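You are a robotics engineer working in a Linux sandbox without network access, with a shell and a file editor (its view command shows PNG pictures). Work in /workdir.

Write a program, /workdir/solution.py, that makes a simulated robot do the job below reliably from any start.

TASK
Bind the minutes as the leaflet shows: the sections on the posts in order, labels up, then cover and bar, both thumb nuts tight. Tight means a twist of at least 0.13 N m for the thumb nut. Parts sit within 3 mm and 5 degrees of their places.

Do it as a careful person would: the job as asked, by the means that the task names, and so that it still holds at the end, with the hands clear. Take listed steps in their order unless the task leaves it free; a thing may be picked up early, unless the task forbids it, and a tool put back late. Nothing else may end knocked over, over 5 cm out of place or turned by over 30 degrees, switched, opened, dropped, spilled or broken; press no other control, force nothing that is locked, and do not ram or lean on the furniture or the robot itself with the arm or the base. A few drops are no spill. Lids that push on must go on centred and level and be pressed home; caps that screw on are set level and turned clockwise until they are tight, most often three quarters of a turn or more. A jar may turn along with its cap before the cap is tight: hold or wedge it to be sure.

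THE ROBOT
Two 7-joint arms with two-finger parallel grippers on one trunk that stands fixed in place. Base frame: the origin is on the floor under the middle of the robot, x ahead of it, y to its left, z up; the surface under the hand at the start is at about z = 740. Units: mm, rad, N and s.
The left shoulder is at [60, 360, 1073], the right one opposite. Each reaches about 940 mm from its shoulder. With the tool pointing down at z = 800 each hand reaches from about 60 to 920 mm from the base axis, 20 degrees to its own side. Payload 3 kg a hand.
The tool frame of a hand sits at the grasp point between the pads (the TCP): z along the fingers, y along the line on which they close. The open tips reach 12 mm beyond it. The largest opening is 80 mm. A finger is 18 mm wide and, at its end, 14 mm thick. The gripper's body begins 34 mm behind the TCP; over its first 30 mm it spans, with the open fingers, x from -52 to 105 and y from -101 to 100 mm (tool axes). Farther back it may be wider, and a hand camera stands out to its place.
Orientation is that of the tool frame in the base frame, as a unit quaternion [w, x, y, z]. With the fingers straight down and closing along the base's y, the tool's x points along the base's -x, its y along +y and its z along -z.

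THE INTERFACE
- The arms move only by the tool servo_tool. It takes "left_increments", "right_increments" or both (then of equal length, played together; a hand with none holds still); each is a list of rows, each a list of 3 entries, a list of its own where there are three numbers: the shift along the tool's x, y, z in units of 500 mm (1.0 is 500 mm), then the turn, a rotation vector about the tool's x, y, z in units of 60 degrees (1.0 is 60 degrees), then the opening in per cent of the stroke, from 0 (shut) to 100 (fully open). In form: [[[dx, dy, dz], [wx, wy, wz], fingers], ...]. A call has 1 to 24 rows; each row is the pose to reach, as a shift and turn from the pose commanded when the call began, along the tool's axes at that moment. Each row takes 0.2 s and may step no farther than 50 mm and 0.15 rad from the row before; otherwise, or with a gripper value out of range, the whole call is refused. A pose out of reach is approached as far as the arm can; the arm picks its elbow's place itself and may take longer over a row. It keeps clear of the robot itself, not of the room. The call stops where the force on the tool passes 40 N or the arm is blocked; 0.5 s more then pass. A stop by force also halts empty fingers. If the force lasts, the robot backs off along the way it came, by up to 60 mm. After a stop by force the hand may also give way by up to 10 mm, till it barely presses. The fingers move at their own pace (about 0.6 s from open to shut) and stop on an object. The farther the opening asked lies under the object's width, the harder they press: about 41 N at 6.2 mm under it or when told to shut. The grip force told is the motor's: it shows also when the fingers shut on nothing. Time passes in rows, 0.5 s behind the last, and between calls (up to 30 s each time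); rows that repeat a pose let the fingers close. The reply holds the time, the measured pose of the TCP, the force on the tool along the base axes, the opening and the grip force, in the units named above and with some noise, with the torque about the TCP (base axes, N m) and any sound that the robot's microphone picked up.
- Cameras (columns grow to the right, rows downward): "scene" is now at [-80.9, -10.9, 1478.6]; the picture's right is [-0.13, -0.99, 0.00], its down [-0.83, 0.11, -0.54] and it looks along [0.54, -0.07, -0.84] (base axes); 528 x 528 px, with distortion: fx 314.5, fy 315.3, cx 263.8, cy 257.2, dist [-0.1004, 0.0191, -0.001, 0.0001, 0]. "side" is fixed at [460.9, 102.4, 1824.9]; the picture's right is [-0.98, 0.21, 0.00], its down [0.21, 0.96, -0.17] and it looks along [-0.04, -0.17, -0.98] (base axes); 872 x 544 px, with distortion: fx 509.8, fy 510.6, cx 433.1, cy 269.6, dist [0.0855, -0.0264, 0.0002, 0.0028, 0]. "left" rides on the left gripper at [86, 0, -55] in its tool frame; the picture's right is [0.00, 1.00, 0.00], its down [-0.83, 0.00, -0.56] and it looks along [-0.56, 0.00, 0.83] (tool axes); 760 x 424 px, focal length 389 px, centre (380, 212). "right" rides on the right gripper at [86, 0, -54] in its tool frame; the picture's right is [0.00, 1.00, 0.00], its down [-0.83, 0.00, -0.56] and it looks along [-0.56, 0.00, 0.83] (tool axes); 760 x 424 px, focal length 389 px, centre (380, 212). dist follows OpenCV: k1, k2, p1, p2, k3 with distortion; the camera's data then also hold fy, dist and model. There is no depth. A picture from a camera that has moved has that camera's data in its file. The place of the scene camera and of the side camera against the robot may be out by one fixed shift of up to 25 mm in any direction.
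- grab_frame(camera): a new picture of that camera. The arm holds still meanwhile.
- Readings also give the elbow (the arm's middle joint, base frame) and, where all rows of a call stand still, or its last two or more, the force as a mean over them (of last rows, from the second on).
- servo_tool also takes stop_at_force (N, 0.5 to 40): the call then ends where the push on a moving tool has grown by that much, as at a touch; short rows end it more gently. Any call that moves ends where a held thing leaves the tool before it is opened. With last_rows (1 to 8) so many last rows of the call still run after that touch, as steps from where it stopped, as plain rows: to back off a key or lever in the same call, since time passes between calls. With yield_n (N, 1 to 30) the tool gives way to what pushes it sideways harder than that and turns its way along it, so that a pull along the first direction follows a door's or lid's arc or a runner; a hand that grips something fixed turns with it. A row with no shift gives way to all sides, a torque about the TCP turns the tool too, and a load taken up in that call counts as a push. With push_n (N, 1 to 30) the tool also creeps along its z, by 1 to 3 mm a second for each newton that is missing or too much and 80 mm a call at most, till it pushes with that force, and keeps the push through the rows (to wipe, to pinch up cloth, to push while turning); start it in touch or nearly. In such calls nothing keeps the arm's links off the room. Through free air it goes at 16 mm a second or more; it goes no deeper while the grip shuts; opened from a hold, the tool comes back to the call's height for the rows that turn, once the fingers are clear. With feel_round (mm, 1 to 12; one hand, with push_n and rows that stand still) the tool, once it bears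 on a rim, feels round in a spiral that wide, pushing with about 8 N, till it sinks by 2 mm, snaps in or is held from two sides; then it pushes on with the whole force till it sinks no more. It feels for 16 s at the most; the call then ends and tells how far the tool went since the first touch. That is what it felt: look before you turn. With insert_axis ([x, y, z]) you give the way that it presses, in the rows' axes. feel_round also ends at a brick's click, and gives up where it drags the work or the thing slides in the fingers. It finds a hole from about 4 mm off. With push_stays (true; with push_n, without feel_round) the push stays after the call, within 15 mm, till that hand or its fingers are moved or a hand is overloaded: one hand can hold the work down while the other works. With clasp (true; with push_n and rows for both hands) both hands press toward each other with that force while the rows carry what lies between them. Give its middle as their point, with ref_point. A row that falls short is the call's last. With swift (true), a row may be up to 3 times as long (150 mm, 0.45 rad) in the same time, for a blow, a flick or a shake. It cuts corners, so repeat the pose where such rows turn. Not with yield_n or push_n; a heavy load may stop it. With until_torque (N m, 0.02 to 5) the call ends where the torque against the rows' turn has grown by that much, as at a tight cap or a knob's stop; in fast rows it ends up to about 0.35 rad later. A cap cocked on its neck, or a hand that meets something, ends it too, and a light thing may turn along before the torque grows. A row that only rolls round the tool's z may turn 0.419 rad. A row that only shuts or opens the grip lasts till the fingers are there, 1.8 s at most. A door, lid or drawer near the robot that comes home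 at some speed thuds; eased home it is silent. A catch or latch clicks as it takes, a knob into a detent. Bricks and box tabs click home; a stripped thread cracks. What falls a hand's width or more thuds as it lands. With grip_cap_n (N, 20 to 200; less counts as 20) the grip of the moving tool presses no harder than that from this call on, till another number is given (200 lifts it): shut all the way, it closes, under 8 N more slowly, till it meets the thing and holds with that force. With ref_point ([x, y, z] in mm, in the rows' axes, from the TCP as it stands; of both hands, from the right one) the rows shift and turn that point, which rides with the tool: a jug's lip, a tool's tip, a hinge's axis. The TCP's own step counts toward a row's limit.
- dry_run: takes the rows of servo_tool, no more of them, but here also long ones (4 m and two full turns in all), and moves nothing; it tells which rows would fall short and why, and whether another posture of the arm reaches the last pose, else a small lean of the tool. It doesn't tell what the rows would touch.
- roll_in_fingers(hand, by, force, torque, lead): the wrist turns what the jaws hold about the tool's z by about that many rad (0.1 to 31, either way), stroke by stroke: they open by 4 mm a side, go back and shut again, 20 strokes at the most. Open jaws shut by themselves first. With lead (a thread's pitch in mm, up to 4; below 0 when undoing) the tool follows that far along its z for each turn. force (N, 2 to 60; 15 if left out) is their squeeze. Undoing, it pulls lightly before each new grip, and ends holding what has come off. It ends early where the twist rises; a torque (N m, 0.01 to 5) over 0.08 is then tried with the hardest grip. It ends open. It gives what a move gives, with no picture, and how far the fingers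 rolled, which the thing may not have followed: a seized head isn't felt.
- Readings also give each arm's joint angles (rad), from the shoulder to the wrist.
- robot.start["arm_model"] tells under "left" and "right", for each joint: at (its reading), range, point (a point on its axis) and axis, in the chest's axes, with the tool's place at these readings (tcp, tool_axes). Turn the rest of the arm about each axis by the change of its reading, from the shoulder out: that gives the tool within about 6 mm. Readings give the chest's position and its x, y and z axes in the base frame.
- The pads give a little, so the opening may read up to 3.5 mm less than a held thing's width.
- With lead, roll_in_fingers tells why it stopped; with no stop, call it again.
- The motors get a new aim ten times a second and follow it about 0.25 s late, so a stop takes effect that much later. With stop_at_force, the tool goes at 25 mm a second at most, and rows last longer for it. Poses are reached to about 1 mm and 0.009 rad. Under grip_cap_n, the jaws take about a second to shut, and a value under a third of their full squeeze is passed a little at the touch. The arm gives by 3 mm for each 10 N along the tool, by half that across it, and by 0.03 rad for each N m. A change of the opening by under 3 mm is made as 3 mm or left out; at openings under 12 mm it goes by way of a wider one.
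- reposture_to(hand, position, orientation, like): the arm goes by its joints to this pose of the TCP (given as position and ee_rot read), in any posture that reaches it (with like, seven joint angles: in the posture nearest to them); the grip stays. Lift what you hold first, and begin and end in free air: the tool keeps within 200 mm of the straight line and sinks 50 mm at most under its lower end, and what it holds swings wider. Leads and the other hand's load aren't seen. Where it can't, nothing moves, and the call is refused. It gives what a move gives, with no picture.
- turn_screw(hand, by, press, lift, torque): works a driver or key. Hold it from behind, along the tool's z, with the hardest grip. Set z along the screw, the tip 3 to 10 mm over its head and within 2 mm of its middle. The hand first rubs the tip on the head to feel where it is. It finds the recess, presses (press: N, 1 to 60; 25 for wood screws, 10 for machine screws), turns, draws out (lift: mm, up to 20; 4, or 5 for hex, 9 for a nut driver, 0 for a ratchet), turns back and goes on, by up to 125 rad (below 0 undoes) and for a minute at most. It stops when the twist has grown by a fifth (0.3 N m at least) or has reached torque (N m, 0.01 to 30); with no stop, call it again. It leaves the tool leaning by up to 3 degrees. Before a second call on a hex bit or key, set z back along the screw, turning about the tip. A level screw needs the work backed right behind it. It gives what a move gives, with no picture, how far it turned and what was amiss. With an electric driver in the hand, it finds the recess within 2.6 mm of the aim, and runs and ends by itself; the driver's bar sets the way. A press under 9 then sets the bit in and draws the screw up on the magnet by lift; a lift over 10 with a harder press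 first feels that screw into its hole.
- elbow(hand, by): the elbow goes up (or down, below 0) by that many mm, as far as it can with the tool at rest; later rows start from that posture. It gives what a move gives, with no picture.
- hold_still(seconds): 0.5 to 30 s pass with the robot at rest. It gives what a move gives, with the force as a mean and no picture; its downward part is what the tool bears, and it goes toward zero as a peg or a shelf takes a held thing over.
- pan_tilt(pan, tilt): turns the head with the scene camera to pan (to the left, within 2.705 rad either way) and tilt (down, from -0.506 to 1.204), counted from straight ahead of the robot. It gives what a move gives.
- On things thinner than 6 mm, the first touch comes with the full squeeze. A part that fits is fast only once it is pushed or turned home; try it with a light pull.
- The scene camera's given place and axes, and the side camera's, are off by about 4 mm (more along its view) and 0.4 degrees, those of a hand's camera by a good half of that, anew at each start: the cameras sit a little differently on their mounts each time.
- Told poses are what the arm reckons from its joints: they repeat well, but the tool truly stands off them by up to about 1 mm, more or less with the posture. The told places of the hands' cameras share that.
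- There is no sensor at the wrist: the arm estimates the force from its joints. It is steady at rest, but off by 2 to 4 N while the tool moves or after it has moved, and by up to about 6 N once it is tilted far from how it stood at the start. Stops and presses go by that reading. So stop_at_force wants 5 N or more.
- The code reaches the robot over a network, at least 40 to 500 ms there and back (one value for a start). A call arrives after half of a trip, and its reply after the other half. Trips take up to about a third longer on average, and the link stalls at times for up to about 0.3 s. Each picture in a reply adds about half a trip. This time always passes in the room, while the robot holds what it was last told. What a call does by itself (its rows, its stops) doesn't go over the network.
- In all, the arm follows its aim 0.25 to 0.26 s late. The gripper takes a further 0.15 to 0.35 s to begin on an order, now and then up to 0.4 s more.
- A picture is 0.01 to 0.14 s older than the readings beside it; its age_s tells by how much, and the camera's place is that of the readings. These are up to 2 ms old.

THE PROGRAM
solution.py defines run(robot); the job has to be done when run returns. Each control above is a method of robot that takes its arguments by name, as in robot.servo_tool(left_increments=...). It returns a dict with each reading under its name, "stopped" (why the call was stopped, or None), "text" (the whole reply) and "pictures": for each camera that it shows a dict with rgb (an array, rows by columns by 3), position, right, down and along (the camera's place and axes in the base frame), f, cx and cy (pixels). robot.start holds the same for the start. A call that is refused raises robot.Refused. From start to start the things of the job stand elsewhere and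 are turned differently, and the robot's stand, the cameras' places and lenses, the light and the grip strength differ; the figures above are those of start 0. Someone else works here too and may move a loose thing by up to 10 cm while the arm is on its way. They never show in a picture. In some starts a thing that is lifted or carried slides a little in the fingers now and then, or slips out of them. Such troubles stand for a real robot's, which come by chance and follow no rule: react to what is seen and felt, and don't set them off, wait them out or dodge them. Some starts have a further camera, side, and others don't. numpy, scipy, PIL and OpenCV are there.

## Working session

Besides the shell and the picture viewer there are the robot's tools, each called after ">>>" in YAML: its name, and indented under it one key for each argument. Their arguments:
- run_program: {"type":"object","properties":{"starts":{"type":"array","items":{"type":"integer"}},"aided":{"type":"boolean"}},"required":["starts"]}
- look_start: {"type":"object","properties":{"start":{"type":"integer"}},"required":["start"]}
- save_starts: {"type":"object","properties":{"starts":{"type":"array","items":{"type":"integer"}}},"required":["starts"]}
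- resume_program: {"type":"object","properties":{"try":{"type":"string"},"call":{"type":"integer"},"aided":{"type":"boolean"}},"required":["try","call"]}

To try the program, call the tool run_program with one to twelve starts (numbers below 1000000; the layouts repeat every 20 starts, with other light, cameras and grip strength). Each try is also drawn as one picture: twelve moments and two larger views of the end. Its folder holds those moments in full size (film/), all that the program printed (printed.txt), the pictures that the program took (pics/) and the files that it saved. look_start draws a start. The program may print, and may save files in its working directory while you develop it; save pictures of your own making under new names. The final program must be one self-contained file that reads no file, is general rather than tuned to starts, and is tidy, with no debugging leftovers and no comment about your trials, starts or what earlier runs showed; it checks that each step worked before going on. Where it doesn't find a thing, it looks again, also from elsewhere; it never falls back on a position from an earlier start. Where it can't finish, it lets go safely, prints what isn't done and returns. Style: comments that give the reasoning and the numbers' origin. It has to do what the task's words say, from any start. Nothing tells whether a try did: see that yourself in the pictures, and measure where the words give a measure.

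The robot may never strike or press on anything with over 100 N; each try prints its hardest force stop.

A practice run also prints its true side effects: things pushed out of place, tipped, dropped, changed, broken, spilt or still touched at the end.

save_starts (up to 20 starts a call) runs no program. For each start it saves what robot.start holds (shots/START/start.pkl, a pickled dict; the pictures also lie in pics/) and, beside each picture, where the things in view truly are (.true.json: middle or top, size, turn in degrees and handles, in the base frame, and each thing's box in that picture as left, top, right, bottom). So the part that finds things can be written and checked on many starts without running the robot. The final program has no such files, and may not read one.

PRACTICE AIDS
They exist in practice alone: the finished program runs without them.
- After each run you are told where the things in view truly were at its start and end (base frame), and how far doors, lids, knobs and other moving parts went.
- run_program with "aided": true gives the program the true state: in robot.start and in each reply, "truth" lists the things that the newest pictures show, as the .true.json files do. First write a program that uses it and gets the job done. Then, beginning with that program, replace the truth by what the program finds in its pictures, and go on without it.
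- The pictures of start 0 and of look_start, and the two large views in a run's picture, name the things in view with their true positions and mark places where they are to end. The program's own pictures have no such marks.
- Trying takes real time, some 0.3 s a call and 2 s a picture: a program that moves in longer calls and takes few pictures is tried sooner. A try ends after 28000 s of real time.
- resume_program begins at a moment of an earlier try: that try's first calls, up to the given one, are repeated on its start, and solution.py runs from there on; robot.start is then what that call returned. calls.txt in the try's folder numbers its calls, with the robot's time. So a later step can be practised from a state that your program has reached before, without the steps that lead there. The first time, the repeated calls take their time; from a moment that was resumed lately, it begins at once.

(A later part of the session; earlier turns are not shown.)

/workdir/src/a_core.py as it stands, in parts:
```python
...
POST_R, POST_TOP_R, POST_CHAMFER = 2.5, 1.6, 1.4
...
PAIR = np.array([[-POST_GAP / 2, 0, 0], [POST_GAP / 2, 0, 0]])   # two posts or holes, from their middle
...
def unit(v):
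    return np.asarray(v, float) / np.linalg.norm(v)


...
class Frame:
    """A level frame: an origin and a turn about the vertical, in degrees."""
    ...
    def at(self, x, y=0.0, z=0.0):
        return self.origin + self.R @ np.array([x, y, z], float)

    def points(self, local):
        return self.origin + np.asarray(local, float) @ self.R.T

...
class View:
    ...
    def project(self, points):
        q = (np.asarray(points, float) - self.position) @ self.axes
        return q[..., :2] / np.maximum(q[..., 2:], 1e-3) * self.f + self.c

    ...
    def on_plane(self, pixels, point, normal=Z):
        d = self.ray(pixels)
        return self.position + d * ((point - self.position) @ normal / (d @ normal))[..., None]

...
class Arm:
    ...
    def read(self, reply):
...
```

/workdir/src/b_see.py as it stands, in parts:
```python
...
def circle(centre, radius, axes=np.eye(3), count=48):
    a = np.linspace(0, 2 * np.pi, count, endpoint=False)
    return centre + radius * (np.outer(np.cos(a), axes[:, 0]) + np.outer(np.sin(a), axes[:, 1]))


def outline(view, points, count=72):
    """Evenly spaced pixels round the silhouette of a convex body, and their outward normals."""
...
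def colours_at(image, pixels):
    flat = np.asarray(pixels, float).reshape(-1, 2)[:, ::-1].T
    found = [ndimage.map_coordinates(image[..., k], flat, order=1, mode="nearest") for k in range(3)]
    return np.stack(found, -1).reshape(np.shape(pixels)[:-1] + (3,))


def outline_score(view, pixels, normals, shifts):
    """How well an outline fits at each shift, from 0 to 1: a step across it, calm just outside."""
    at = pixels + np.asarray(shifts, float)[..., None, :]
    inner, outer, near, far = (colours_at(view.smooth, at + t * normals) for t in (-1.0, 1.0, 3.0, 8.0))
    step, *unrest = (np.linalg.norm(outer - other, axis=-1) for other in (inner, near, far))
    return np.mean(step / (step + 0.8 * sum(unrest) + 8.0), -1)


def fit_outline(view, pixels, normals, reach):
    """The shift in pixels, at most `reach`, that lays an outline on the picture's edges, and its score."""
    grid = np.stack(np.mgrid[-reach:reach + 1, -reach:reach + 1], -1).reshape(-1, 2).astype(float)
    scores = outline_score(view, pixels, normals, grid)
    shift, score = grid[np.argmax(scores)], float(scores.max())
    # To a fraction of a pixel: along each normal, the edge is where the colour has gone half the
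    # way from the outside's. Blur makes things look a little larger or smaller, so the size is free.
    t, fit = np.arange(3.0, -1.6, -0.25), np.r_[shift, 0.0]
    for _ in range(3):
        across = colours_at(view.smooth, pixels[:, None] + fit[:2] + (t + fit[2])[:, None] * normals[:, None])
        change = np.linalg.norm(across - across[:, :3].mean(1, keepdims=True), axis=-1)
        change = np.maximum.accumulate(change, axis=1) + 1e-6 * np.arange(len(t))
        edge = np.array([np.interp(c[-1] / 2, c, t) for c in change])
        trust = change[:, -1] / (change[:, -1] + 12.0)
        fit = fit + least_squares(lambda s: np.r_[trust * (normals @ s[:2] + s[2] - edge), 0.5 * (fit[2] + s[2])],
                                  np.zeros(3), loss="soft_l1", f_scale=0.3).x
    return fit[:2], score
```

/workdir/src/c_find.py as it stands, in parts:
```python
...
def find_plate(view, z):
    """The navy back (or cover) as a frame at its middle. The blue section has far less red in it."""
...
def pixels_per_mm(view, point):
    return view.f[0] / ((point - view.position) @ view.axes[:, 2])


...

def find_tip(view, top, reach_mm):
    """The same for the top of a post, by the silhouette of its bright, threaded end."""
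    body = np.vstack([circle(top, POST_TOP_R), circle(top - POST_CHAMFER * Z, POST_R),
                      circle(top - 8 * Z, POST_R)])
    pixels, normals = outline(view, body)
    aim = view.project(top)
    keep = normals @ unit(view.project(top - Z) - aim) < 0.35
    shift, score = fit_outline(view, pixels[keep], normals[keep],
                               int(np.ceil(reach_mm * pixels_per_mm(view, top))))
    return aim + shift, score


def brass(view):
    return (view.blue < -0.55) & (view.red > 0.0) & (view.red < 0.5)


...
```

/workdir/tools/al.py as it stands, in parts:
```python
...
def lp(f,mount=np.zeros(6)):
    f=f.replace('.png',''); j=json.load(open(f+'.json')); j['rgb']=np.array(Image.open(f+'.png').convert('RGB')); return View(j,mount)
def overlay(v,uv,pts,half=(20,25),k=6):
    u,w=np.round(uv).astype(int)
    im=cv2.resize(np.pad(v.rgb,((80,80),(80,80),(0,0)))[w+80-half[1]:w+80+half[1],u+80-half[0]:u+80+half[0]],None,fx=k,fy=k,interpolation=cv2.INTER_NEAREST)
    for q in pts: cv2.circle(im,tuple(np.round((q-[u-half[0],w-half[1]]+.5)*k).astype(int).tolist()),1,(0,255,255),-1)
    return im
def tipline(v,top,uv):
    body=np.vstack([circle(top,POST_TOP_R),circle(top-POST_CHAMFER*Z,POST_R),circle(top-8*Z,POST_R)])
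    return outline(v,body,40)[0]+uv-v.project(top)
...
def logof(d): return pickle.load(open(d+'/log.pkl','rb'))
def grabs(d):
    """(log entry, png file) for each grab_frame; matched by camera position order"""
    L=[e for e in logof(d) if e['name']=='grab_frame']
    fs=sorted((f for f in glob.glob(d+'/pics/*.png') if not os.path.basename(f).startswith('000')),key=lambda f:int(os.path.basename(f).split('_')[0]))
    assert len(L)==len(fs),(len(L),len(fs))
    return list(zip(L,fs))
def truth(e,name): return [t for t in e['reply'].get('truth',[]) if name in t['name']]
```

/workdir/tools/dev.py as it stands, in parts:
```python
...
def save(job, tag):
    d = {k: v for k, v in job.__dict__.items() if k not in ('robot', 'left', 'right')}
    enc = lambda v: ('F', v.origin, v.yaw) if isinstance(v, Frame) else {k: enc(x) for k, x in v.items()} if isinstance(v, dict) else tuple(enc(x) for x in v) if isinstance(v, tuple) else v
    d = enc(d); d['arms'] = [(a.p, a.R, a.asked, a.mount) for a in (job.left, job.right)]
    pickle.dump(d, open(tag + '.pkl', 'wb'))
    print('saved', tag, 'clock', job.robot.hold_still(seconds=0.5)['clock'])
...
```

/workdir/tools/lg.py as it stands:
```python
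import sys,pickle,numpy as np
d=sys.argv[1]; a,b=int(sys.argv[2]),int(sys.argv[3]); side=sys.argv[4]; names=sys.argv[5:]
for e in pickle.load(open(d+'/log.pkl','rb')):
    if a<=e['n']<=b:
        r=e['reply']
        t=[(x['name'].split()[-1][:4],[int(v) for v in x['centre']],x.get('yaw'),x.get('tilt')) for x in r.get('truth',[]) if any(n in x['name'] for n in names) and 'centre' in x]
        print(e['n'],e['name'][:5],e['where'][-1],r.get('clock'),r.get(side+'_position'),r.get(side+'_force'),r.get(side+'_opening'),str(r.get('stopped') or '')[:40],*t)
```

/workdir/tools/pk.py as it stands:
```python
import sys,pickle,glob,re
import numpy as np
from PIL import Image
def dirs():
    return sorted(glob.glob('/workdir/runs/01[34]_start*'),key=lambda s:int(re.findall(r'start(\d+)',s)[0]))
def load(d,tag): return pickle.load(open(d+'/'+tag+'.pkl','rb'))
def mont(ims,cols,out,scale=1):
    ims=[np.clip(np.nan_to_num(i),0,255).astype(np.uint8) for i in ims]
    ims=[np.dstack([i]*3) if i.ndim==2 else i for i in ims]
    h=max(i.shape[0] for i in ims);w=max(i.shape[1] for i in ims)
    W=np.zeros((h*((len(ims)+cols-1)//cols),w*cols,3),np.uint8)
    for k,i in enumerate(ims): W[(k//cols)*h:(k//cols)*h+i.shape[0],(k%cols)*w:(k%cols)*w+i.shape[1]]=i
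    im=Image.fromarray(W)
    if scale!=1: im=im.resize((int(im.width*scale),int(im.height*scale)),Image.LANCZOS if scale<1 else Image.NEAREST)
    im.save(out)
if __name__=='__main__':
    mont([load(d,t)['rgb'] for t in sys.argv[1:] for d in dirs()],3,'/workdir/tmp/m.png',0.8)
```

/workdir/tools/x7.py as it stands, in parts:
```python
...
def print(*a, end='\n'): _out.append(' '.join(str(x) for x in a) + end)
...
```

```bash
cd /workdir; cat runs/026_start13/out.txt | head -3; grep -h 'posts\|^---' runs/026_start14/out.txt runs/026_start6/out.txt runs/026_start5/out.txt | tr '\n' ';' | cut -c1-2500; python - <<'E'
import sys; sys.path.insert(0,'tools')
from al import *
G=grabs('runs/026_start13')
ims=[]
for e,f in G[1:5]:
    v=lp(f); t=truth(e,'binder back')[0]; P=Frame([t['centre'][0],t['centre'][1]+62,799])
    for top in P.points(PAIR):
        uv,s=find_tip(v,top,8.0); print(f[-14:],uv-v.project(top),round(s,2))
        ims.append(overlay(v,uv,tipline(v,top,uv),half=(30,35),k=3))
Image.fromarray(np.clip(np.hstack(ims),0,255).astype(np.uint8)).save('tmp/m.png')
E
```

```text
calibration [  0.03   3.27  -6.56  -0.03  -0.     0.   524.42  81.82 809.66  -0.99] 36.2
FAILED at call 12 e "solution.py", line 1001, in run
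    job.do(); print('DONE')
posts [0.5 1.4 0.2] -0.04 0.67;--- orange;posts [-1.2  5.   0.3] -0.5 0.62;--- purple;posts [0.  0.7 0.6] 0.25 0.61;--- blue;posts [0.1 0.4 0.4] -0.35 0.53;--- green;posts [ 0.2 -1.   0.1] -0.26 0.55;posts [-0.1 -0.2  0. ] 0.22 0.58;posts [-0.   0.   0.1] 0.01 0.58;    raise Trouble(f"the {colour} sheet did not go on the posts");<run_path>.Trouble: the green sheet did not go on the posts;posts [0.2 0.6 0.4] -0.18 0.72;--- orange;posts [-0.2 -0.4  0. ] -0.1 0.69;--- purple;posts [-0.  -0.7  0. ] -0.08 0.68;--- blue;posts [ 0.3 -0.4  0.7] -0.62 0.61;--- green;posts [ 0.1 -1.4  0.4] -0.45 0.62;posts [ 0.1 -0.   1.1] -0.87 0.61;--- yellow;posts [ 0.5 -1.1  0.5] -0.21 0.66;posts [ 0.3 -1.2  0.7] -0.58 0.65;posts [ 0.  -1.5  0.2] 0.75 0.65;    raise Trouble(f"the {colour} sheet did not go on the posts");<run_path>.Trouble: the yellow sheet did not go on the posts;posts [-0.9 -0.6  0.4] -0.2 0.83;--- orange;posts [-0.5  0.1 -0.1] 0.12 0.67;--- purple;posts [-0.1  0.8  0.4] -0.31 0.65;--- blue;posts [0.4 0.1 0.9] -0.61 0.66;--- green;posts [ 0.3 -1.6  0.8] -0.31 0.7;posts [ 0.  -0.   0.9] -0.64 0.65;--- yellow;posts [-0.  -0.4  0.5] 0.14 0.66;posts [-0.   0.1  0.5] 0.28 0.65;--- red;posts [-0.1  0.1  0.1] 0.11 0.75;--- navy;posts [-0.1  0.1  0.2] -0.09 0.79;posts [-1.3  0.8  0.3] 0.29 0.82;posts [0.  1.  0.3] 1.61 0.55;
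s/007_left.png [ 2.86 -3.08] 0.54
s/007_left.png [1.73 4.96] 0.62
s/010_left.png [-2.23  0.78] 0.6
s/010_left.png [7.62 1.71] 0.64
s/012_left.png [1.24 3.71] 0.56
s/012_left.png [ 6.96 -3.65] 0.54
s/015_left.png [-0.45 -0.35] 0.64
s/015_left.png [ 4.7 -0.1] 0.64
```

View /workdir/tmp/m.png

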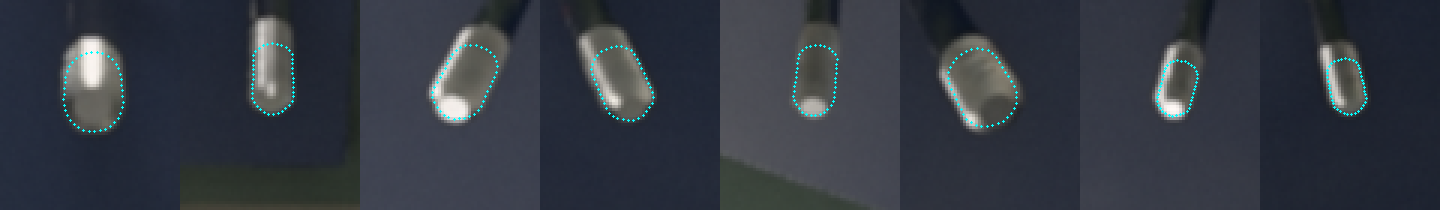

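```bash
cd /workdir; python - <<'E'
import sys; sys.path.insert(0,'tools')
from al import *
G=grabs('runs/026_start13')
v=lp(G[0][1]); pl=find_plate(v,752); print(pl.origin,pl.yaw,truth(G[0][0],'binder back'))
P=Frame(pl.at(0,62,47),pl.yaw)
ims=[]
for e,f in G[1:5]:
    v=lp(f)
    for top in P.points(PAIR):
        uv,s=find_tip(v,top,8.0); print(f[-14:],uv,uv-v.project(top),round(s,2))
        ims.append(overlay(v,uv,tipline(v,top,uv),half=(30,35),k=3))
Image.fromarray(np.clip(np.hstack(ims),0,255).astype(np.uint8)).save('tmp/m.png')
E
```

```text
[525.33  19.82 752.  ] -0.01522064208984375 [{'name': 'binder back', 'centre': [523.0, 20.0, 774.0], 'size': [152.0, 216.0, 50.0], 'yaw': -90.0, 'tilt': 0, 'foot_top_z': [749.0, 799.0]}]
s/007_left.png [381.45  78.17] [  3.52 -12.21] 0.54
s/007_left.png [380.41 308.63] [2.33 0.66] 0.61
s/010_left.png [237.55 221.94] [-9.66  0.35] 0.61
s/010_left.png [503.43 223.35] [0.48 1.16] 0.64
s/012_left.png [345.49 282.95] [  1.12 -20.75] 0.59
s/012_left.png [482.33 125.98] [1.22 3.16] 0.54
s/015_left.png [283.11 194.54] [-5.67 -0.57] 0.63
s/015_left.png [466.73 194.8 ] [-0.39 -0.47] 0.65
```

View /workdir/tmp/m.png

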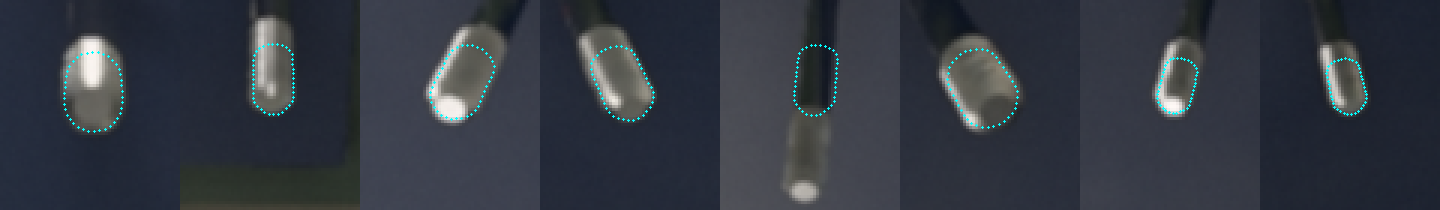

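```bash
cd /workdir; cat > tools/t14.py <<'E'
import sys; sys.path.insert(0,'tools')
from al import *
rows=[]
for d in ('runs/026_start6','runs/026_start5'):
    st=pickle.load(open(d+'/end.pkl','rb')); mount=st['arms'][0][3]; z=st['floor']+50
    ims=[]
    for e,f in grabs(d):
        if 'measure_posts' not in e['where']: continue
        v=lp(f,mount); t=truth(e,'binder back')[0]; P=Frame([t['centre'][0],t['centre'][1]+62,z],t['yaw']+90)
        o=[];px=[]
        for top in P.points(PAIR):
            uv,s=find_tip(v,top,4.0); px.append(uv); top=v.on_plane(uv,top)
            o.append(overlay(v,uv,tipline(v,top,uv),half=(12,17),k=5))
        ims.append(np.vstack(o)); a,b=v.on_plane(np.array(px),P.origin); print(a,b,np.linalg.norm(b-a).round(2),t['centre'],t['yaw'])
    rows.append(np.hstack(ims[:10]+[ims[0]*0]*(10-len(ims))))
Image.fromarray(np.clip(np.vstack(rows),0,255).astype(np.uint8)).save('tmp/m.png')
E
python tools/t14.py
```

```text
[432.82  57.65 798.9 ] [513.07  57.49 798.9 ] 80.25 [473.0, -4.0, 774.0] -90.0
[432.75  57.32 798.9 ] [512.73  57.06 798.9 ] 79.98 [473.0, -5.0, 774.0] -90.0
[432.76  56.72 798.9 ] [512.76  56.3  798.9 ] 80.0 [473.0, -6.0, 774.0] -90.0
[432.89  56.05 798.9 ] [513.33  54.76 798.9 ] 80.45 [473.0, -6.0, 774.0] -90.0
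[433.05  54.58 798.9 ] [513.28  52.69 798.9 ] 80.25 [472.0, -8.0, 774.0] -91.0
[432.87  54.21 798.9 ] [513.39  51.4  798.9 ] 80.56 [472.0, -8.0, 774.0] -91.0
[433.58  52.79 798.9 ] [513.83  49.3  798.9 ] 80.32 [472.0, -11.0, 774.0] -91.0
[433.79  51.38 798.9 ] [514.03  47.3  798.9 ] 80.35 [472.0, -13.0, 774.0] -92.0
[433.98  49.2  798.9 ] [515.01  42.14 798.9 ] 81.34 [472.0, -15.0, 774.0] -92.0
[531.34 208.9  799.02] [611.58 209.09 799.02] 80.24 [571.0, 147.0, 774.0] -90.0
[531.02 208.97 799.02] [610.96 209.33 799.02] 79.94 [571.0, 147.0, 774.0] -90.0
[530.81 209.7  799.02] [611.06 209.62 799.02] 80.25 [571.0, 148.0, 774.0] -90.0
[531.06 209.39 799.02] [611.62 208.48 799.02] 80.57 [571.0, 147.0, 774.0] -90.0
[531.41 207.26 799.02] [611.9  205.9  799.02] 80.5 [571.0, 145.0, 774.0] -91.0
[531.39 206.87 799.02] [612.01 204.39 799.02] 80.66 [571.0, 145.0, 774.0] -91.0
[531.49 205.97 799.02] [612.43 201.81 799.02] 81.04 [570.0, 143.0, 774.0] -91.0
[531.46 205.45 799.02] [611.77 203.78 799.02] 80.32 [570.0, 143.0, 774.0] -91.0
[531.49 205.33 799.02] [611.55 203.82 799.02] 80.07 [570.0, 143.0, 774.0] -91.0
[531.41 205.26 799.02] [611.55 203.62 799.02] 80.15 [570.0, 143.0, 774.0] -91.0
[531.47 131.99 799.02] [611.66 132.86 799.02] 80.2 [572.0, 70.0, 774.0] -90.0
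[531.3  131.33 799.02] [611.61 134.24 799.02] 80.36 [572.0, 70.0, 774.0] -90.0
```

View /workdir/tmp/m.png

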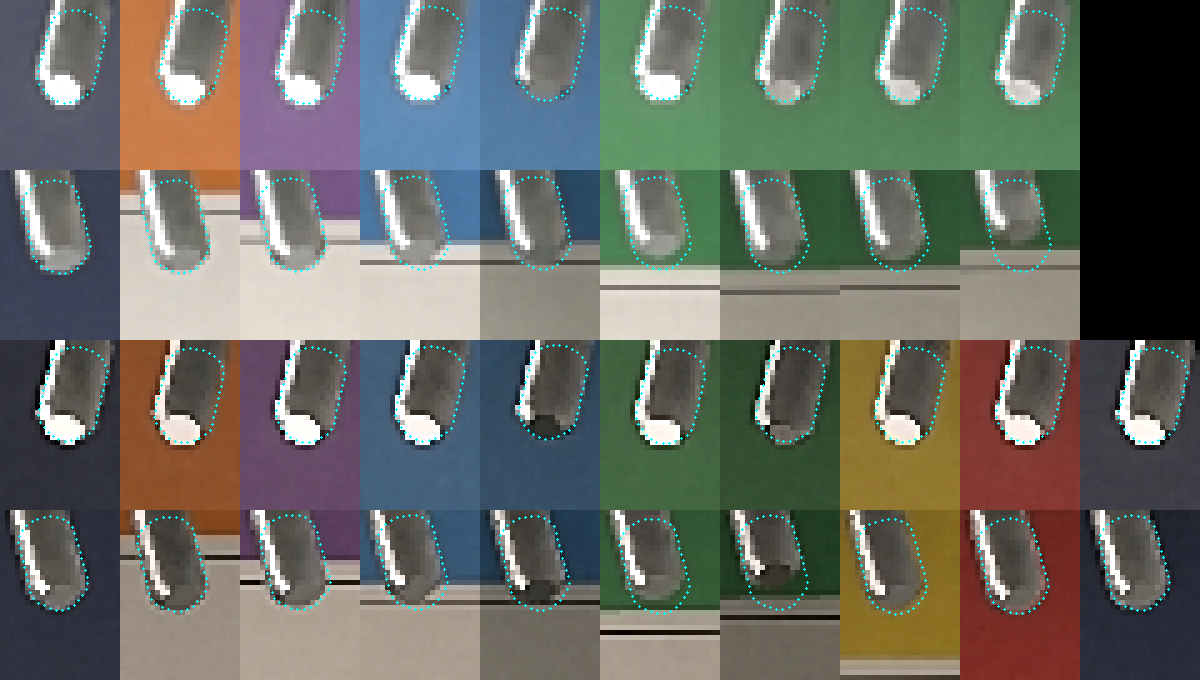

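```bash
cd /workdir; python - <<'E'
import re
s=open('src/b_see.py').read()
s=s.replace('def outline_score(view, pixels, normals, shifts):','def outline_score(image, pixels, normals, shifts):')
s=s.replace('colours_at(view.smooth, at + t * normals)','colours_at(image, at + t * normals)')
s=s.replace('def fit_outline(view, pixels, normals, reach):','def fit_outline(image, pixels, normals, reach):')
s=s.replace('outline_score(view, pixels, normals, grid)','outline_score(image, pixels, normals, grid)')
s=s.replace('colours_at(view.smooth, pixels[:, None] + fit[:2]','colours_at(image, pixels[:, None] + fit[:2]')
open('src/b_see.py','w').write(s)
s=open('src/c_find.py').read()
s=s.replace('fit_outline(view, ','fit_outline(view.smooth, ')
old=s[s.index('def find_tip('):s.index('def brass(')]
new='''def find_tip(view, top, reach_mm, stripes=None):
    """The same for the top of a post, by the silhouette of its bright, threaded end. Edges behind
    it that run in the direction `stripes`, such as a label's, are taken out of the picture first."""
    body = np.vstack([circle(top, POST_TOP_R), circle(top - POST_CHAMFER * Z, POST_R),
                      circle(top - 8 * Z, POST_R)])
    pixels, normals = outline(view, body)
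    aim, image = view.project(top), view.smooth
    keep = normals @ unit(view.project(top - Z) - aim) < 0.35
    if stripes is not None:
        step, size = view.project(top + stripes) - aim, image.shape[1::-1]
        beside = [cv2.warpAffine(image, np.column_stack([np.eye(2), mm * step]), size) for mm in (-13, -7, 7, 13)]
        image = image - np.median(beside + [image], 0)
    shift, score = fit_outline(image, pixels[keep], normals[keep],
                               int(np.ceil(reach_mm * pixels_per_mm(view, top))))
    return aim + shift, score


'''
s=s.replace(old,new)
open('src/c_find.py','w').write(s)
E
sed -i 's/uv,s=find_tip(v,top,4.0)/uv,s=find_tip(v,top,4.0,P.R@X); print(round(s,2),end=" ")/' tools/t14.py; time python tools/t14.py
```

```text
0.75 0.82 [432.82  57.65 798.9 ] [513.08  57.48 798.9 ] 80.25 [473.0, -4.0, 774.0] -90.0
0.66 0.76 [432.77  57.36 798.9 ] [512.78  57.   798.9 ] 80.01 [473.0, -5.0, 774.0] -90.0
0.71 0.77 [432.73  56.69 798.9 ] [512.86  56.13 798.9 ] 80.13 [473.0, -6.0, 774.0] -90.0
0.71 0.71 [432.88  56.04 798.9 ] [513.08  55.52 798.9 ] 80.21 [473.0, -6.0, 774.0] -90.0
0.64 0.71 [433.07  54.64 798.9 ] [512.91  53.85 798.9 ] 79.85 [472.0, -8.0, 774.0] -91.0
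0.71 0.76 [432.85  54.18 798.9 ] [512.99  52.85 798.9 ] 80.15 [472.0, -8.0, 774.0] -91.0
0.69 0.76 [433.55  52.77 798.9 ] [513.5   50.44 798.9 ] 79.98 [472.0, -11.0, 774.0] -91.0
0.74 0.75 [433.76  51.36 798.9 ] [513.72  48.51 798.9 ] 80.0 [472.0, -13.0, 774.0] -92.0
0.73 0.76 [433.95  49.18 798.9 ] [514.06  45.81 798.9 ] 80.18 [472.0, -15.0, 774.0] -92.0
0.81 0.86 [531.33 208.9  799.02] [611.58 209.08 799.02] 80.25 [571.0, 147.0, 774.0] -90.0
0.71 0.75 [531.02 208.97 799.02] [611.03 209.1  799.02] 80.01 [571.0, 147.0, 774.0] -90.0
0.74 0.74 [530.81 209.7  799.02] [611.04 209.58 799.02] 80.22 [571.0, 148.0, 774.0] -90.0
0.7 0.75 [531.04 209.38 799.02] [611.32 209.26 799.02] 80.28 [571.0, 147.0, 774.0] -90.0
0.72 0.75 [531.41 207.26 799.02] [611.63 206.63 799.02] 80.22 [571.0, 145.0, 774.0] -91.0
0.79 0.78 [531.38 206.87 799.02] [611.57 205.75 799.02] 80.19 [571.0, 145.0, 774.0] -91.0
0.8 0.73 [531.48 205.96 799.02] [611.71 204.02 799.02] 80.25 [570.0, 143.0, 774.0] -91.0
0.73 0.67 [531.46 205.46 799.02] [611.76 203.81 799.02] 80.31 [570.0, 143.0, 774.0] -91.0
0.78 0.74 [531.48 205.32 799.02] [611.55 203.82 799.02] 80.08 [570.0, 143.0, 774.0] -91.0
0.86 0.87 [531.41 205.26 799.02] [611.55 203.63 799.02] 80.16 [570.0, 143.0, 774.0] -91.0
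0.81 0.82 [531.46 131.98 799.02] [611.66 132.86 799.02] 80.21 [572.0, 70.0, 774.0] -90.0
0.71 0.58 [531.54 132.05 799.02] [611.71 134.   799.02] 80.2 [572.0, 70.0, 774.0] -90.0
real	0m3.627s
user	0m3.745s
sys	0m0.247s
```

View /workdir/tmp/m.png

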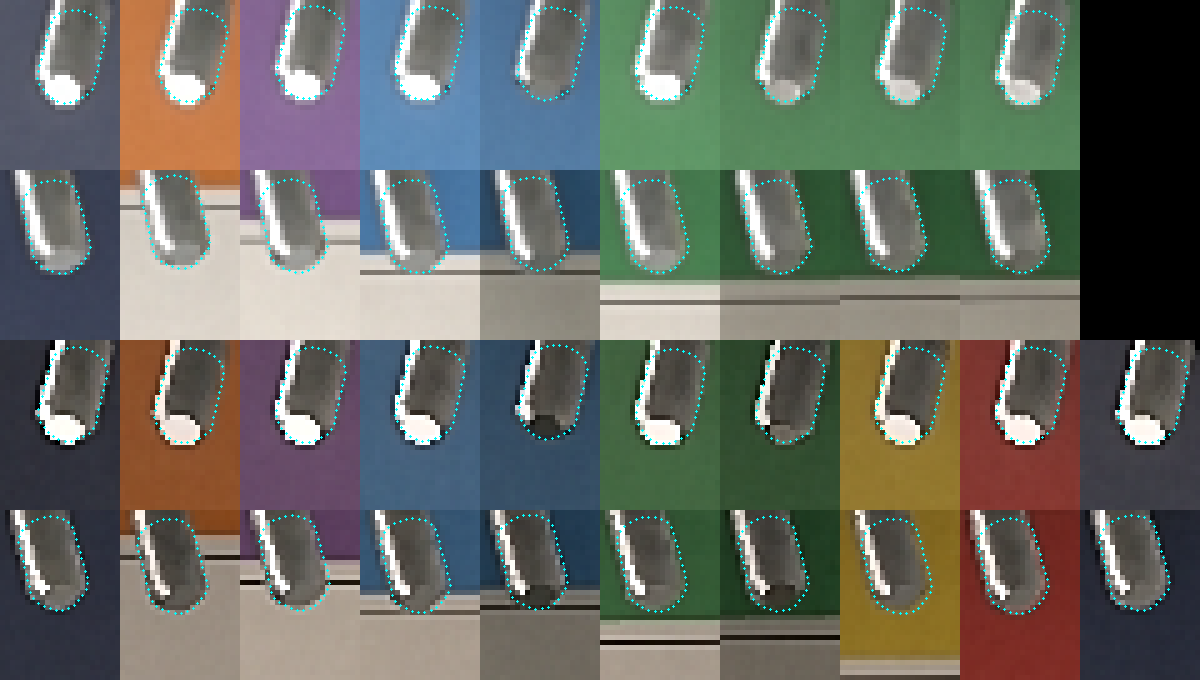

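```bash
cd /workdir; for d in 024_start3 024_start4 026_start5 026_start6 026_start11 026_start12 026_start14; do echo == $d; cat runs/$d/out.txt runs/$d/printed.txt 2>/dev/null | grep 'holes\|posts \[\|HOOK\|^---' | awk '/^---/{c=$2} /holes/{l=$0} /HOOK/{l=l" FAIL"} /^posts/{if(l!="")print c, l; l=""}' | cut -c1-110 | head -10; done; sed -n 70,82p runs/026_start5/out.txt; python tools/lg.py runs/026_start5 243 263 left bar nut | cut -c1-260
```

```text
== 024_start3
orange holes [-0.  -1.6 -3.1] [-0.   0.2 -0.2] 0.17 0.62 [ 0.6  1.  -1.2]
purple holes [ 0.2 -1.2 -3. ] [ 0.2  0.6 -0.1] 0.08 0.59 [0.4 0.  0.4]
blue holes [-0.7 -0.8 -3.2] [-0.7  1.  -0.3] 0.02 0.63 [0.  2.4 0.2]
green holes [-0.3 -0.  -2.6] [-0.3  1.8  0.3] 0.22 0.64 [1.2 1.5 0.2]
yellow holes [-0.3 -0.2 -2.5] [-0.3  1.6  0.4] 0.12 0.71 [0.5 1.6 0. ]
red holes [-0.4 -0.4 -3.1] [-0.4  1.4 -0.2] 0.16 0.58 [0.2 1.7 0.6]
navy holes [-0.2 -1.2 -3.8] [-0.2  0.6 -0.9] 0.16 0.62 [-0.4  1.9 -1.6]
== 024_start4
orange holes [ 0.1 -1.6 -3.6] [ 0.1  0.2 -0.7] 0.09 0.63 [0.5 1.4 0.7]
purple holes [-0.4 -1.2 -3.4] [-0.4  0.6 -0.5] 0.07 0.59 [0.8 1.9 0.2]
blue holes [ 0.  -1.7 -3.3] [ 0.   0.1 -0.4] 0.07 0.65 [-0.2  2.1  1.8]
green holes [-0.  -0.9 -3.5] [ 0.   0.9 -0.6] 0.16 0.61 [0.9 2.1 2.8]
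yellow holes [-0.1  0.  -2.5] [-0.1  1.8  0.4] -0.03 0.68 [0.4 2.8 2.1]
red holes [ 0.1 -1.  -3.5] [ 0.1  0.8 -0.6] 0.1 0.58 [ 0.5  3.5 -1.4]
navy holes [-0.  -1.9 -4.1] [-0.  -0.1 -1.2] -0.57 0.62 [-0.1  1.5  1.9]
== 026_start5
orange holes [-0.  -1.5 -3. ] [-0.   0.3 -0.1] -0.04 0.67 [0.7 2.  0.7]
purple holes [-0.4 -0.8 -3. ] [-0.4  1.  -0.1] -0.15 0.63 [ 0.2 -0.6  2.7]
blue holes [-0.1 -0.8 -3. ] [-0.1  1.  -0.1] 0.05 0.68 [-0.2  1.1  0.6]
green holes [-0.5  0.4 -2.1] [-0.5  2.2  0.8] 0.23 0.64 [1.3 1.  1.9] FAIL
green holes [-0.  -0.5 -2.1] [-0.   1.3  0.8] -0.3 0.62 [-0.8  2.5  2.7]
yellow holes [-0.3  1.2 -1.3] [-0.2  3.   1.6] -0.14 0.67 [0.9 2.6 2.5] FAIL
yellow holes [-0.3 -0.4 -2.4] [-0.2  1.5  0.5] 0.09 0.7 [-0.6  1.7  2.3]
red holes [-0.3 -0.6 -3. ] [-0.3  1.2 -0.1] -0.02 0.59 [1.  2.4 1.5]
navy holes [ 0.5 -0.4 -2.7] [0.6 1.4 0.2] 0.03 0.62 [-0.9 -0.5  2.7]
== 026_start6
orange holes [-0.4 -1.4 -3.1] [-0.4  0.4 -0.2] 0.03 0.65 [-2.5  2.8 -0.8]
purple holes [ 0.  -1.  -3.1] [ 0.   0.8 -0.2] -0.12 0.61 [-1.1  2.8  1.1]
blue holes [-0.4 -1.3 -3.1] [-0.4  0.5 -0.2] -0.11 0.64 [-1.5  0.4  0.8]
green holes [-0.1  0.  -2.3] [-0.1  1.8  0.6] -0.15 0.61 [0.  3.9 0.6] FAIL
green holes [ 0.1 -0.3 -2.3] [0.1 1.5 0.6] -0.08 0.65 [-0.6  2.6 -0.9]
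yellow holes [ 0.   0.6 -1.8] [0.1 2.4 1.1] 0.31 0.72 [-1.   3.5 -1. ] FAIL
yellow holes [-0.   0.3 -1.7] [0.  2.1 1.2] -0.0 0.71 [-0.2  3.5  0.4] FAIL
yellow holes [-0.2  0.2 -2.3] [-0.1  2.   0.6] 0.51 0.71 [-0.9  2.4 -0.3] FAIL
== 026_start11
orange holes [-0.1 -1.5 -2.9] [-0.1  0.3 -0. ] -0.04 0.63 [-0.1  3.4  1.5]
purple holes [ 0.1 -1.  -3. ] [ 0.1  0.8 -0.1] 0.15 0.59 [1.4 3.8 0.7]
blue holes [ 0.1 -0.9 -3. ] [ 0.1  0.9 -0.1] 0.03 0.64 [1.4 0.7 1.7]
== 026_start12
orange holes [-0.4 -0.7 -2.9] [-0.4  1.1  0. ] -0.05 0.63 [0.3 0.3 1.6]
purple holes [-0.5 -1.  -2.8] [-0.5  0.8  0.1] -0.09 0.6 [0.4 3.3 0.7]
== 026_start14
orange holes [ 0.3 -1.7 -3.2] [ 0.3  0.1 -0.3] -0.16 0.59 [ 0.1 -2.2 -0.2]
purple holes [ 0.1 -0.5 -3. ] [ 0.2  1.3 -0.1] 0.18 0.53 [-0.4 -0.3 -0.7]
blue holes [ 0.3 -0.5 -3. ] [ 0.3  1.3 -0.1] 0.02 0.57 [ 0.2  0.7 -1.3]
green holes [ 0.1 -0.2 -1.9] [0.1 1.6 1. ] -0.57 0.56 [ 0.   0.4 -0.8] FAIL
green holes [-0.  -0.7 -1.8] [-0.   1.1  1.1] 0.16 0.5 [-0.5 -2.5 -1.1] FAIL
green holes [ 0.4 -0.2 -2.1] [0.5 1.6 0.8] 0.19 0.54 [-0.3 -1.1 -2.3] FAIL
posts [-0.1  0.1  0.2] -0.09 0.79
posts [-1.3  0.8  0.3] 0.29 0.82
pair [-0.3 -0.2  0. ] 79.8 [0.74, 0.8]
pair [-0.5 -0.4  0. ] 79.8 [0.51, 0.63]
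bar grip 19.4 [0.28 0.   4.78]
bar down None [ 0.22  0.05 -4.6 ] [-0.3 -1.4  0.8]
posts [0.  1.  0.3] 1.61 0.55
tip [-0.32  0.43  0.  ] 0.64
grips [ -4. 228. -36.] [(36.5, 0, 0), (32.8, -15, 0)]
nut grip 22.6 [0.22 0.   2.78] 23.0
!! 263 set_nut stopped in row 8 (left hand): the force on the tool changed by as much as was asked; the c []
nut down [ 0.52 -0.17 -1.8 ] [-0.1 -2.1 -0.3]
FAILED at call 263 'DONE')
243 servo lay_bar 507.4 [572.1, 132.0, 812.1] [0.0, -1.8, 0.8] 19.4  ('bar', [572, 132, 805], -89.0, 0) ('nut', [567, 360, 756], -16.0, 0) ('nut', [503, 360, 756], -99.0, 0)
244 grab_ lay_bar None None None None  ('bar', [572, 132, 805], -89.0, 0) ('nut', [567, 360, 756], -16.0, 0) ('nut', [503, 360, 756], -99.0, 0)
245 servo lay_bar 511.1 [571.8, 132.3, 799.2] [-0.3, -1.4, 0.8] 19.4  ('bar', [572, 132, 792], -89.0, 0) ('nut', [567, 360, 756], -16.0, 0) ('nut', [503, 360, 756], -99.0, 0)
246 servo lay_bar 513.1 [571.8, 132.4, 799.2] [-0.4, -1.4, 1.2] 36.3  ('bar', [572, 132, 788], -89.0, 0) ('nut', [567, 360, 756], -16.0, 0) ('nut', [503, 360, 756], -99.0, 0)
247 servo lay_bar 514.5 [572.0, 132.3, 849.2] [0.9, -1.3, -0.5] 36.3  ('bar', [572, 132, 788], -89.0, 0) ('nut', [567, 360, 756], -16.0, 0) ('nut', [503, 360, 756], -99.0, 0)
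248 servo lay_bar 516.4 [572.1, 132.4, 849.1] [0.6, -1.4, -0.6] 79.4  ('bar', [572, 132, 788], -89.0, 0) ('nut', [567, 360, 756], -16.0, 0) ('nut', [503, 360, 756], -99.0, 0)
249 servo look_from 521.2 [570.8, 155.1, 891.5] [0.1, -0.6, 0.7] 79.4  ('bar', [572, 132, 788], -89.0, 0) ('nut', [567, 360, 756], -16.0, 0) ('nut', [503, 360, 756], -99.0, 0)
250 grab_ look_from None None None None  ('bar', [572, 132, 788], -89.0, 0) ('nut', [567, 360, 756], -16.0, 0) ('nut', [503, 360, 756], -99.0, 0)
251 servo look_close 526.4 [551.8, 131.5, 849.1] [0.0, -1.3, -1.3] 79.4  ('bar', [572, 132, 788], -89.0, 0) ('nut', [567, 360, 756], -16.0, 0) ('nut', [503, 360, 756], -99.0, 0)
252 grab_ look_close None None None None  ('bar', [572, 132, 788], -89.0, 0) ('nut', [567, 360, 756], -16.0, 0) ('nut', [503, 360, 756], -99.0, 0)
253 dry_r reaches None None None None  ('bar', [572, 132, 788], -89.0, 0) ('nut', [567, 360, 756], -16.0, 0) ('nut', [503, 360, 756], -99.0, 0)
254 servo look_close 530.7 [588.0, 360.0, 813.1] [0.1, -2.1, 0.1] 39.5  ('bar', [572, 132, 788], -89.0, 0) ('nut', [567, 360, 756], -16.0, 0) ('nut', [503, 360, 756], -99.0, 0)
255 grab_ look_close None None None None  ('bar', [572, 132, 788], -89.0, 0) ('nut', [567, 360, 756], -16.0, 0) ('nut', [503, 360, 756], -99.0, 0)
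256 servo pick_nut 532.8 [567.3, 360.1, 783.8] [0.1, -0.7, 0.4] 39.5  ('bar', [572, 132, 788], -89.0, 0) ('nut', [567, 360, 756], -16.0, 0) ('nut', [503, 360, 756], -99.0, 0)
257 servo pick_nut 535.1 [566.8, 359.7, 765.8] [1.1, -0.6, -0.3] 39.5  ('bar', [572, 132, 788], -89.0, 0) ('nut', [567, 360, 756], -16.0, 0) ('nut', [503, 360, 756], -99.0, 0)
258 servo pick_nut 537.4 [566.8, 359.7, 765.8] [0.8, -0.7, -0.3] 22.6  ('bar', [572, 132, 788], -89.0, 0) ('nut', [567, 360, 756], -16.0, 0) ('nut', [503, 360, 756], -99.0, 0)
259 servo pick_nut 539.5 [566.6, 360.0, 841.2] [-0.8, -0.6, -0.9] 22.6  ('bar', [572, 132, 788], -89.0, 0) ('nut', [567, 360, 831], -16.0, 0) ('nut', [503, 360, 756], -99.0, 0)
260 servo set_nut 542.5 [530.9, 131.8, 832.2] [-0.3, -1.3, -0.9] 22.6  ('bar', [572, 132, 788], -89.0, 0) ('nut', [531, 132, 822], -16.0, 0) ('nut', [503, 360, 756], -99.0, 0)
261 grab_ set_nut None None None None  ('bar', [572, 132, 788], -89.0, 0) ('nut', [531, 132, 822], -16.0, 0) ('nut', [503, 360, 756], -99.0, 0)
262 servo set_nut 545.0 [531.2, 131.7, 818.8] [0.3, -1.6, -0.9] 22.6  ('bar', [572, 132, 788], -89.0, 0) ('nut', [531, 132, 809], -16.0, 0) ('nut', [503, 360, 756], -99.0, 0)
263 servo set_nut 547.8 [531.8, 131.6, 814.0] [-0.1, -2.1, -0.3] 22.6 stopped in row 8 (left hand): the force  ('bar', [572, 132, 788], -89.0, 0) ('nut', [532, 132, 804], -16.0, 0) ('nut', [503, 360, 756], -99.0, 0)
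```

```bash
cd /workdir; python - <<'E'
import sys; sys.path.insert(0,'tools')
from al import *
G=grabs('runs/026_start5')
fs=[f for e,f in G if e['n'] in (244,261,252,255)]
ims=[np.array(Image.open(f).convert('RGB')) for f in fs]
im=np.vstack([np.hstack(ims[:2]),np.hstack(ims[2:])])
Image.fromarray(np.clip(255*(im/255.)**0.8,0,255).astype(np.uint8)).save('tmp/m.png')
E
```

```text
(no output)
```

View /workdir/tmp/m.png

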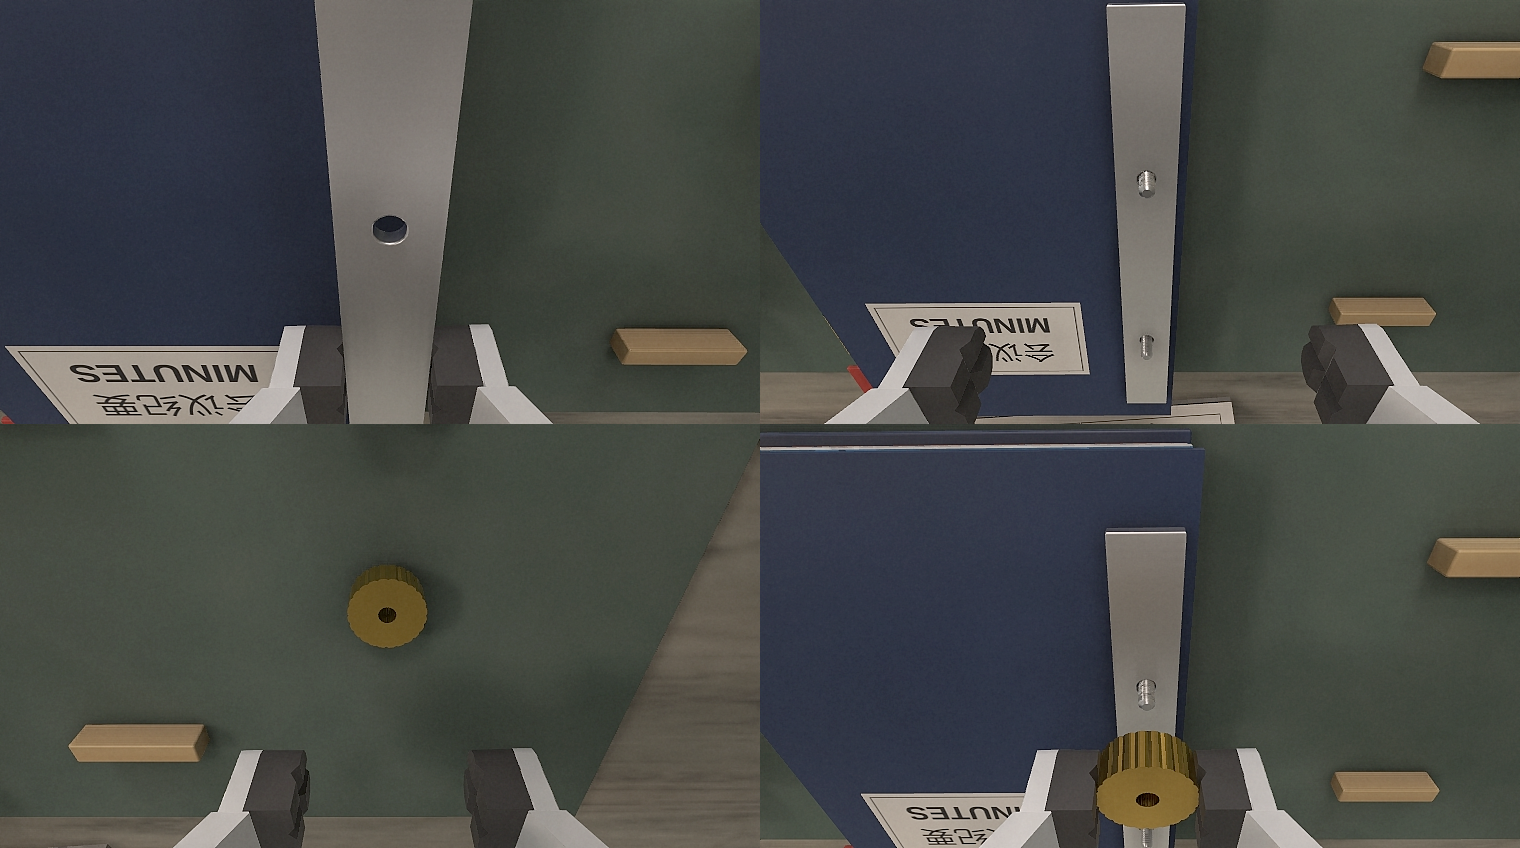

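```bash
cd /workdir; cat > tools/t15.py <<'E'
import sys; sys.path.insert(0,'tools')
from al import *
for d in sorted(glob.glob('runs/02[467]_start*')):
    try: L=logof(d)
    except: continue
    out=[]
    for side in ('right','left'):
        ref=None
        for e in L:
            r=e['reply']
            if side+'_position' not in r or 'truth' not in r: continue
            w,x,y,z=r[side+'_ee_rot']; R=Rotation.from_quat([x,y,z,w]).as_matrix(); p=np.array(r[side+'_position'])
            held=r[side+'_grasp_force']>5 and r[side+'_opening']>1
            if not held: ref=None; continue
            c=[t for t in r['truth'] if any(k in t['name'] for k in ('section','cover','nut','bar'))]
            if not c: continue
            exp=R@[0,0,62]+p if side=='right' else p
            t=min(c,key=lambda t:np.linalg.norm(np.array(t['centre'])-exp))
            q=(np.array(t['centre'])-p)@R
            if ref is None: ref=q; last=q
            elif np.linalg.norm(q-last)>2.2 and p[2]>800: out.append((e['n'],t['name'][:6],e['where'][-1],(q-ref).round(1).tolist(),t['tilt'])); last=q
    print(d[5:],out[:6])
E
python tools/t15.py | cut -c1-420
```

```text
024_start3 []
024_start4 [(147, 'yellow', 'hook', [0.6, 2.1, 1.0], 34), (320, 'thumb ', 'stroke', [2.4, -0.5, 0.4], 0)]
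026_start10 []
026_start11 []
026_start12 []
026_start13 []
026_start14 []
026_start5 []
026_start6 []
026_start7 []
026_start8 []
026_start9 []
027_start20 []
027_start21 [(41, 'green ', '<lambda>', [1.8, -0.7, 1.7], 35), (73, 'binder', '<lambda>', [1.5, 0.7, 1.8], 35)]
027_start22 []
027_start23 []
027_start24 []
027_start25 []
027_start26 []
027_start27 []
027_start28 []
027_start29 []
027_start30 []
027_start31 []
```

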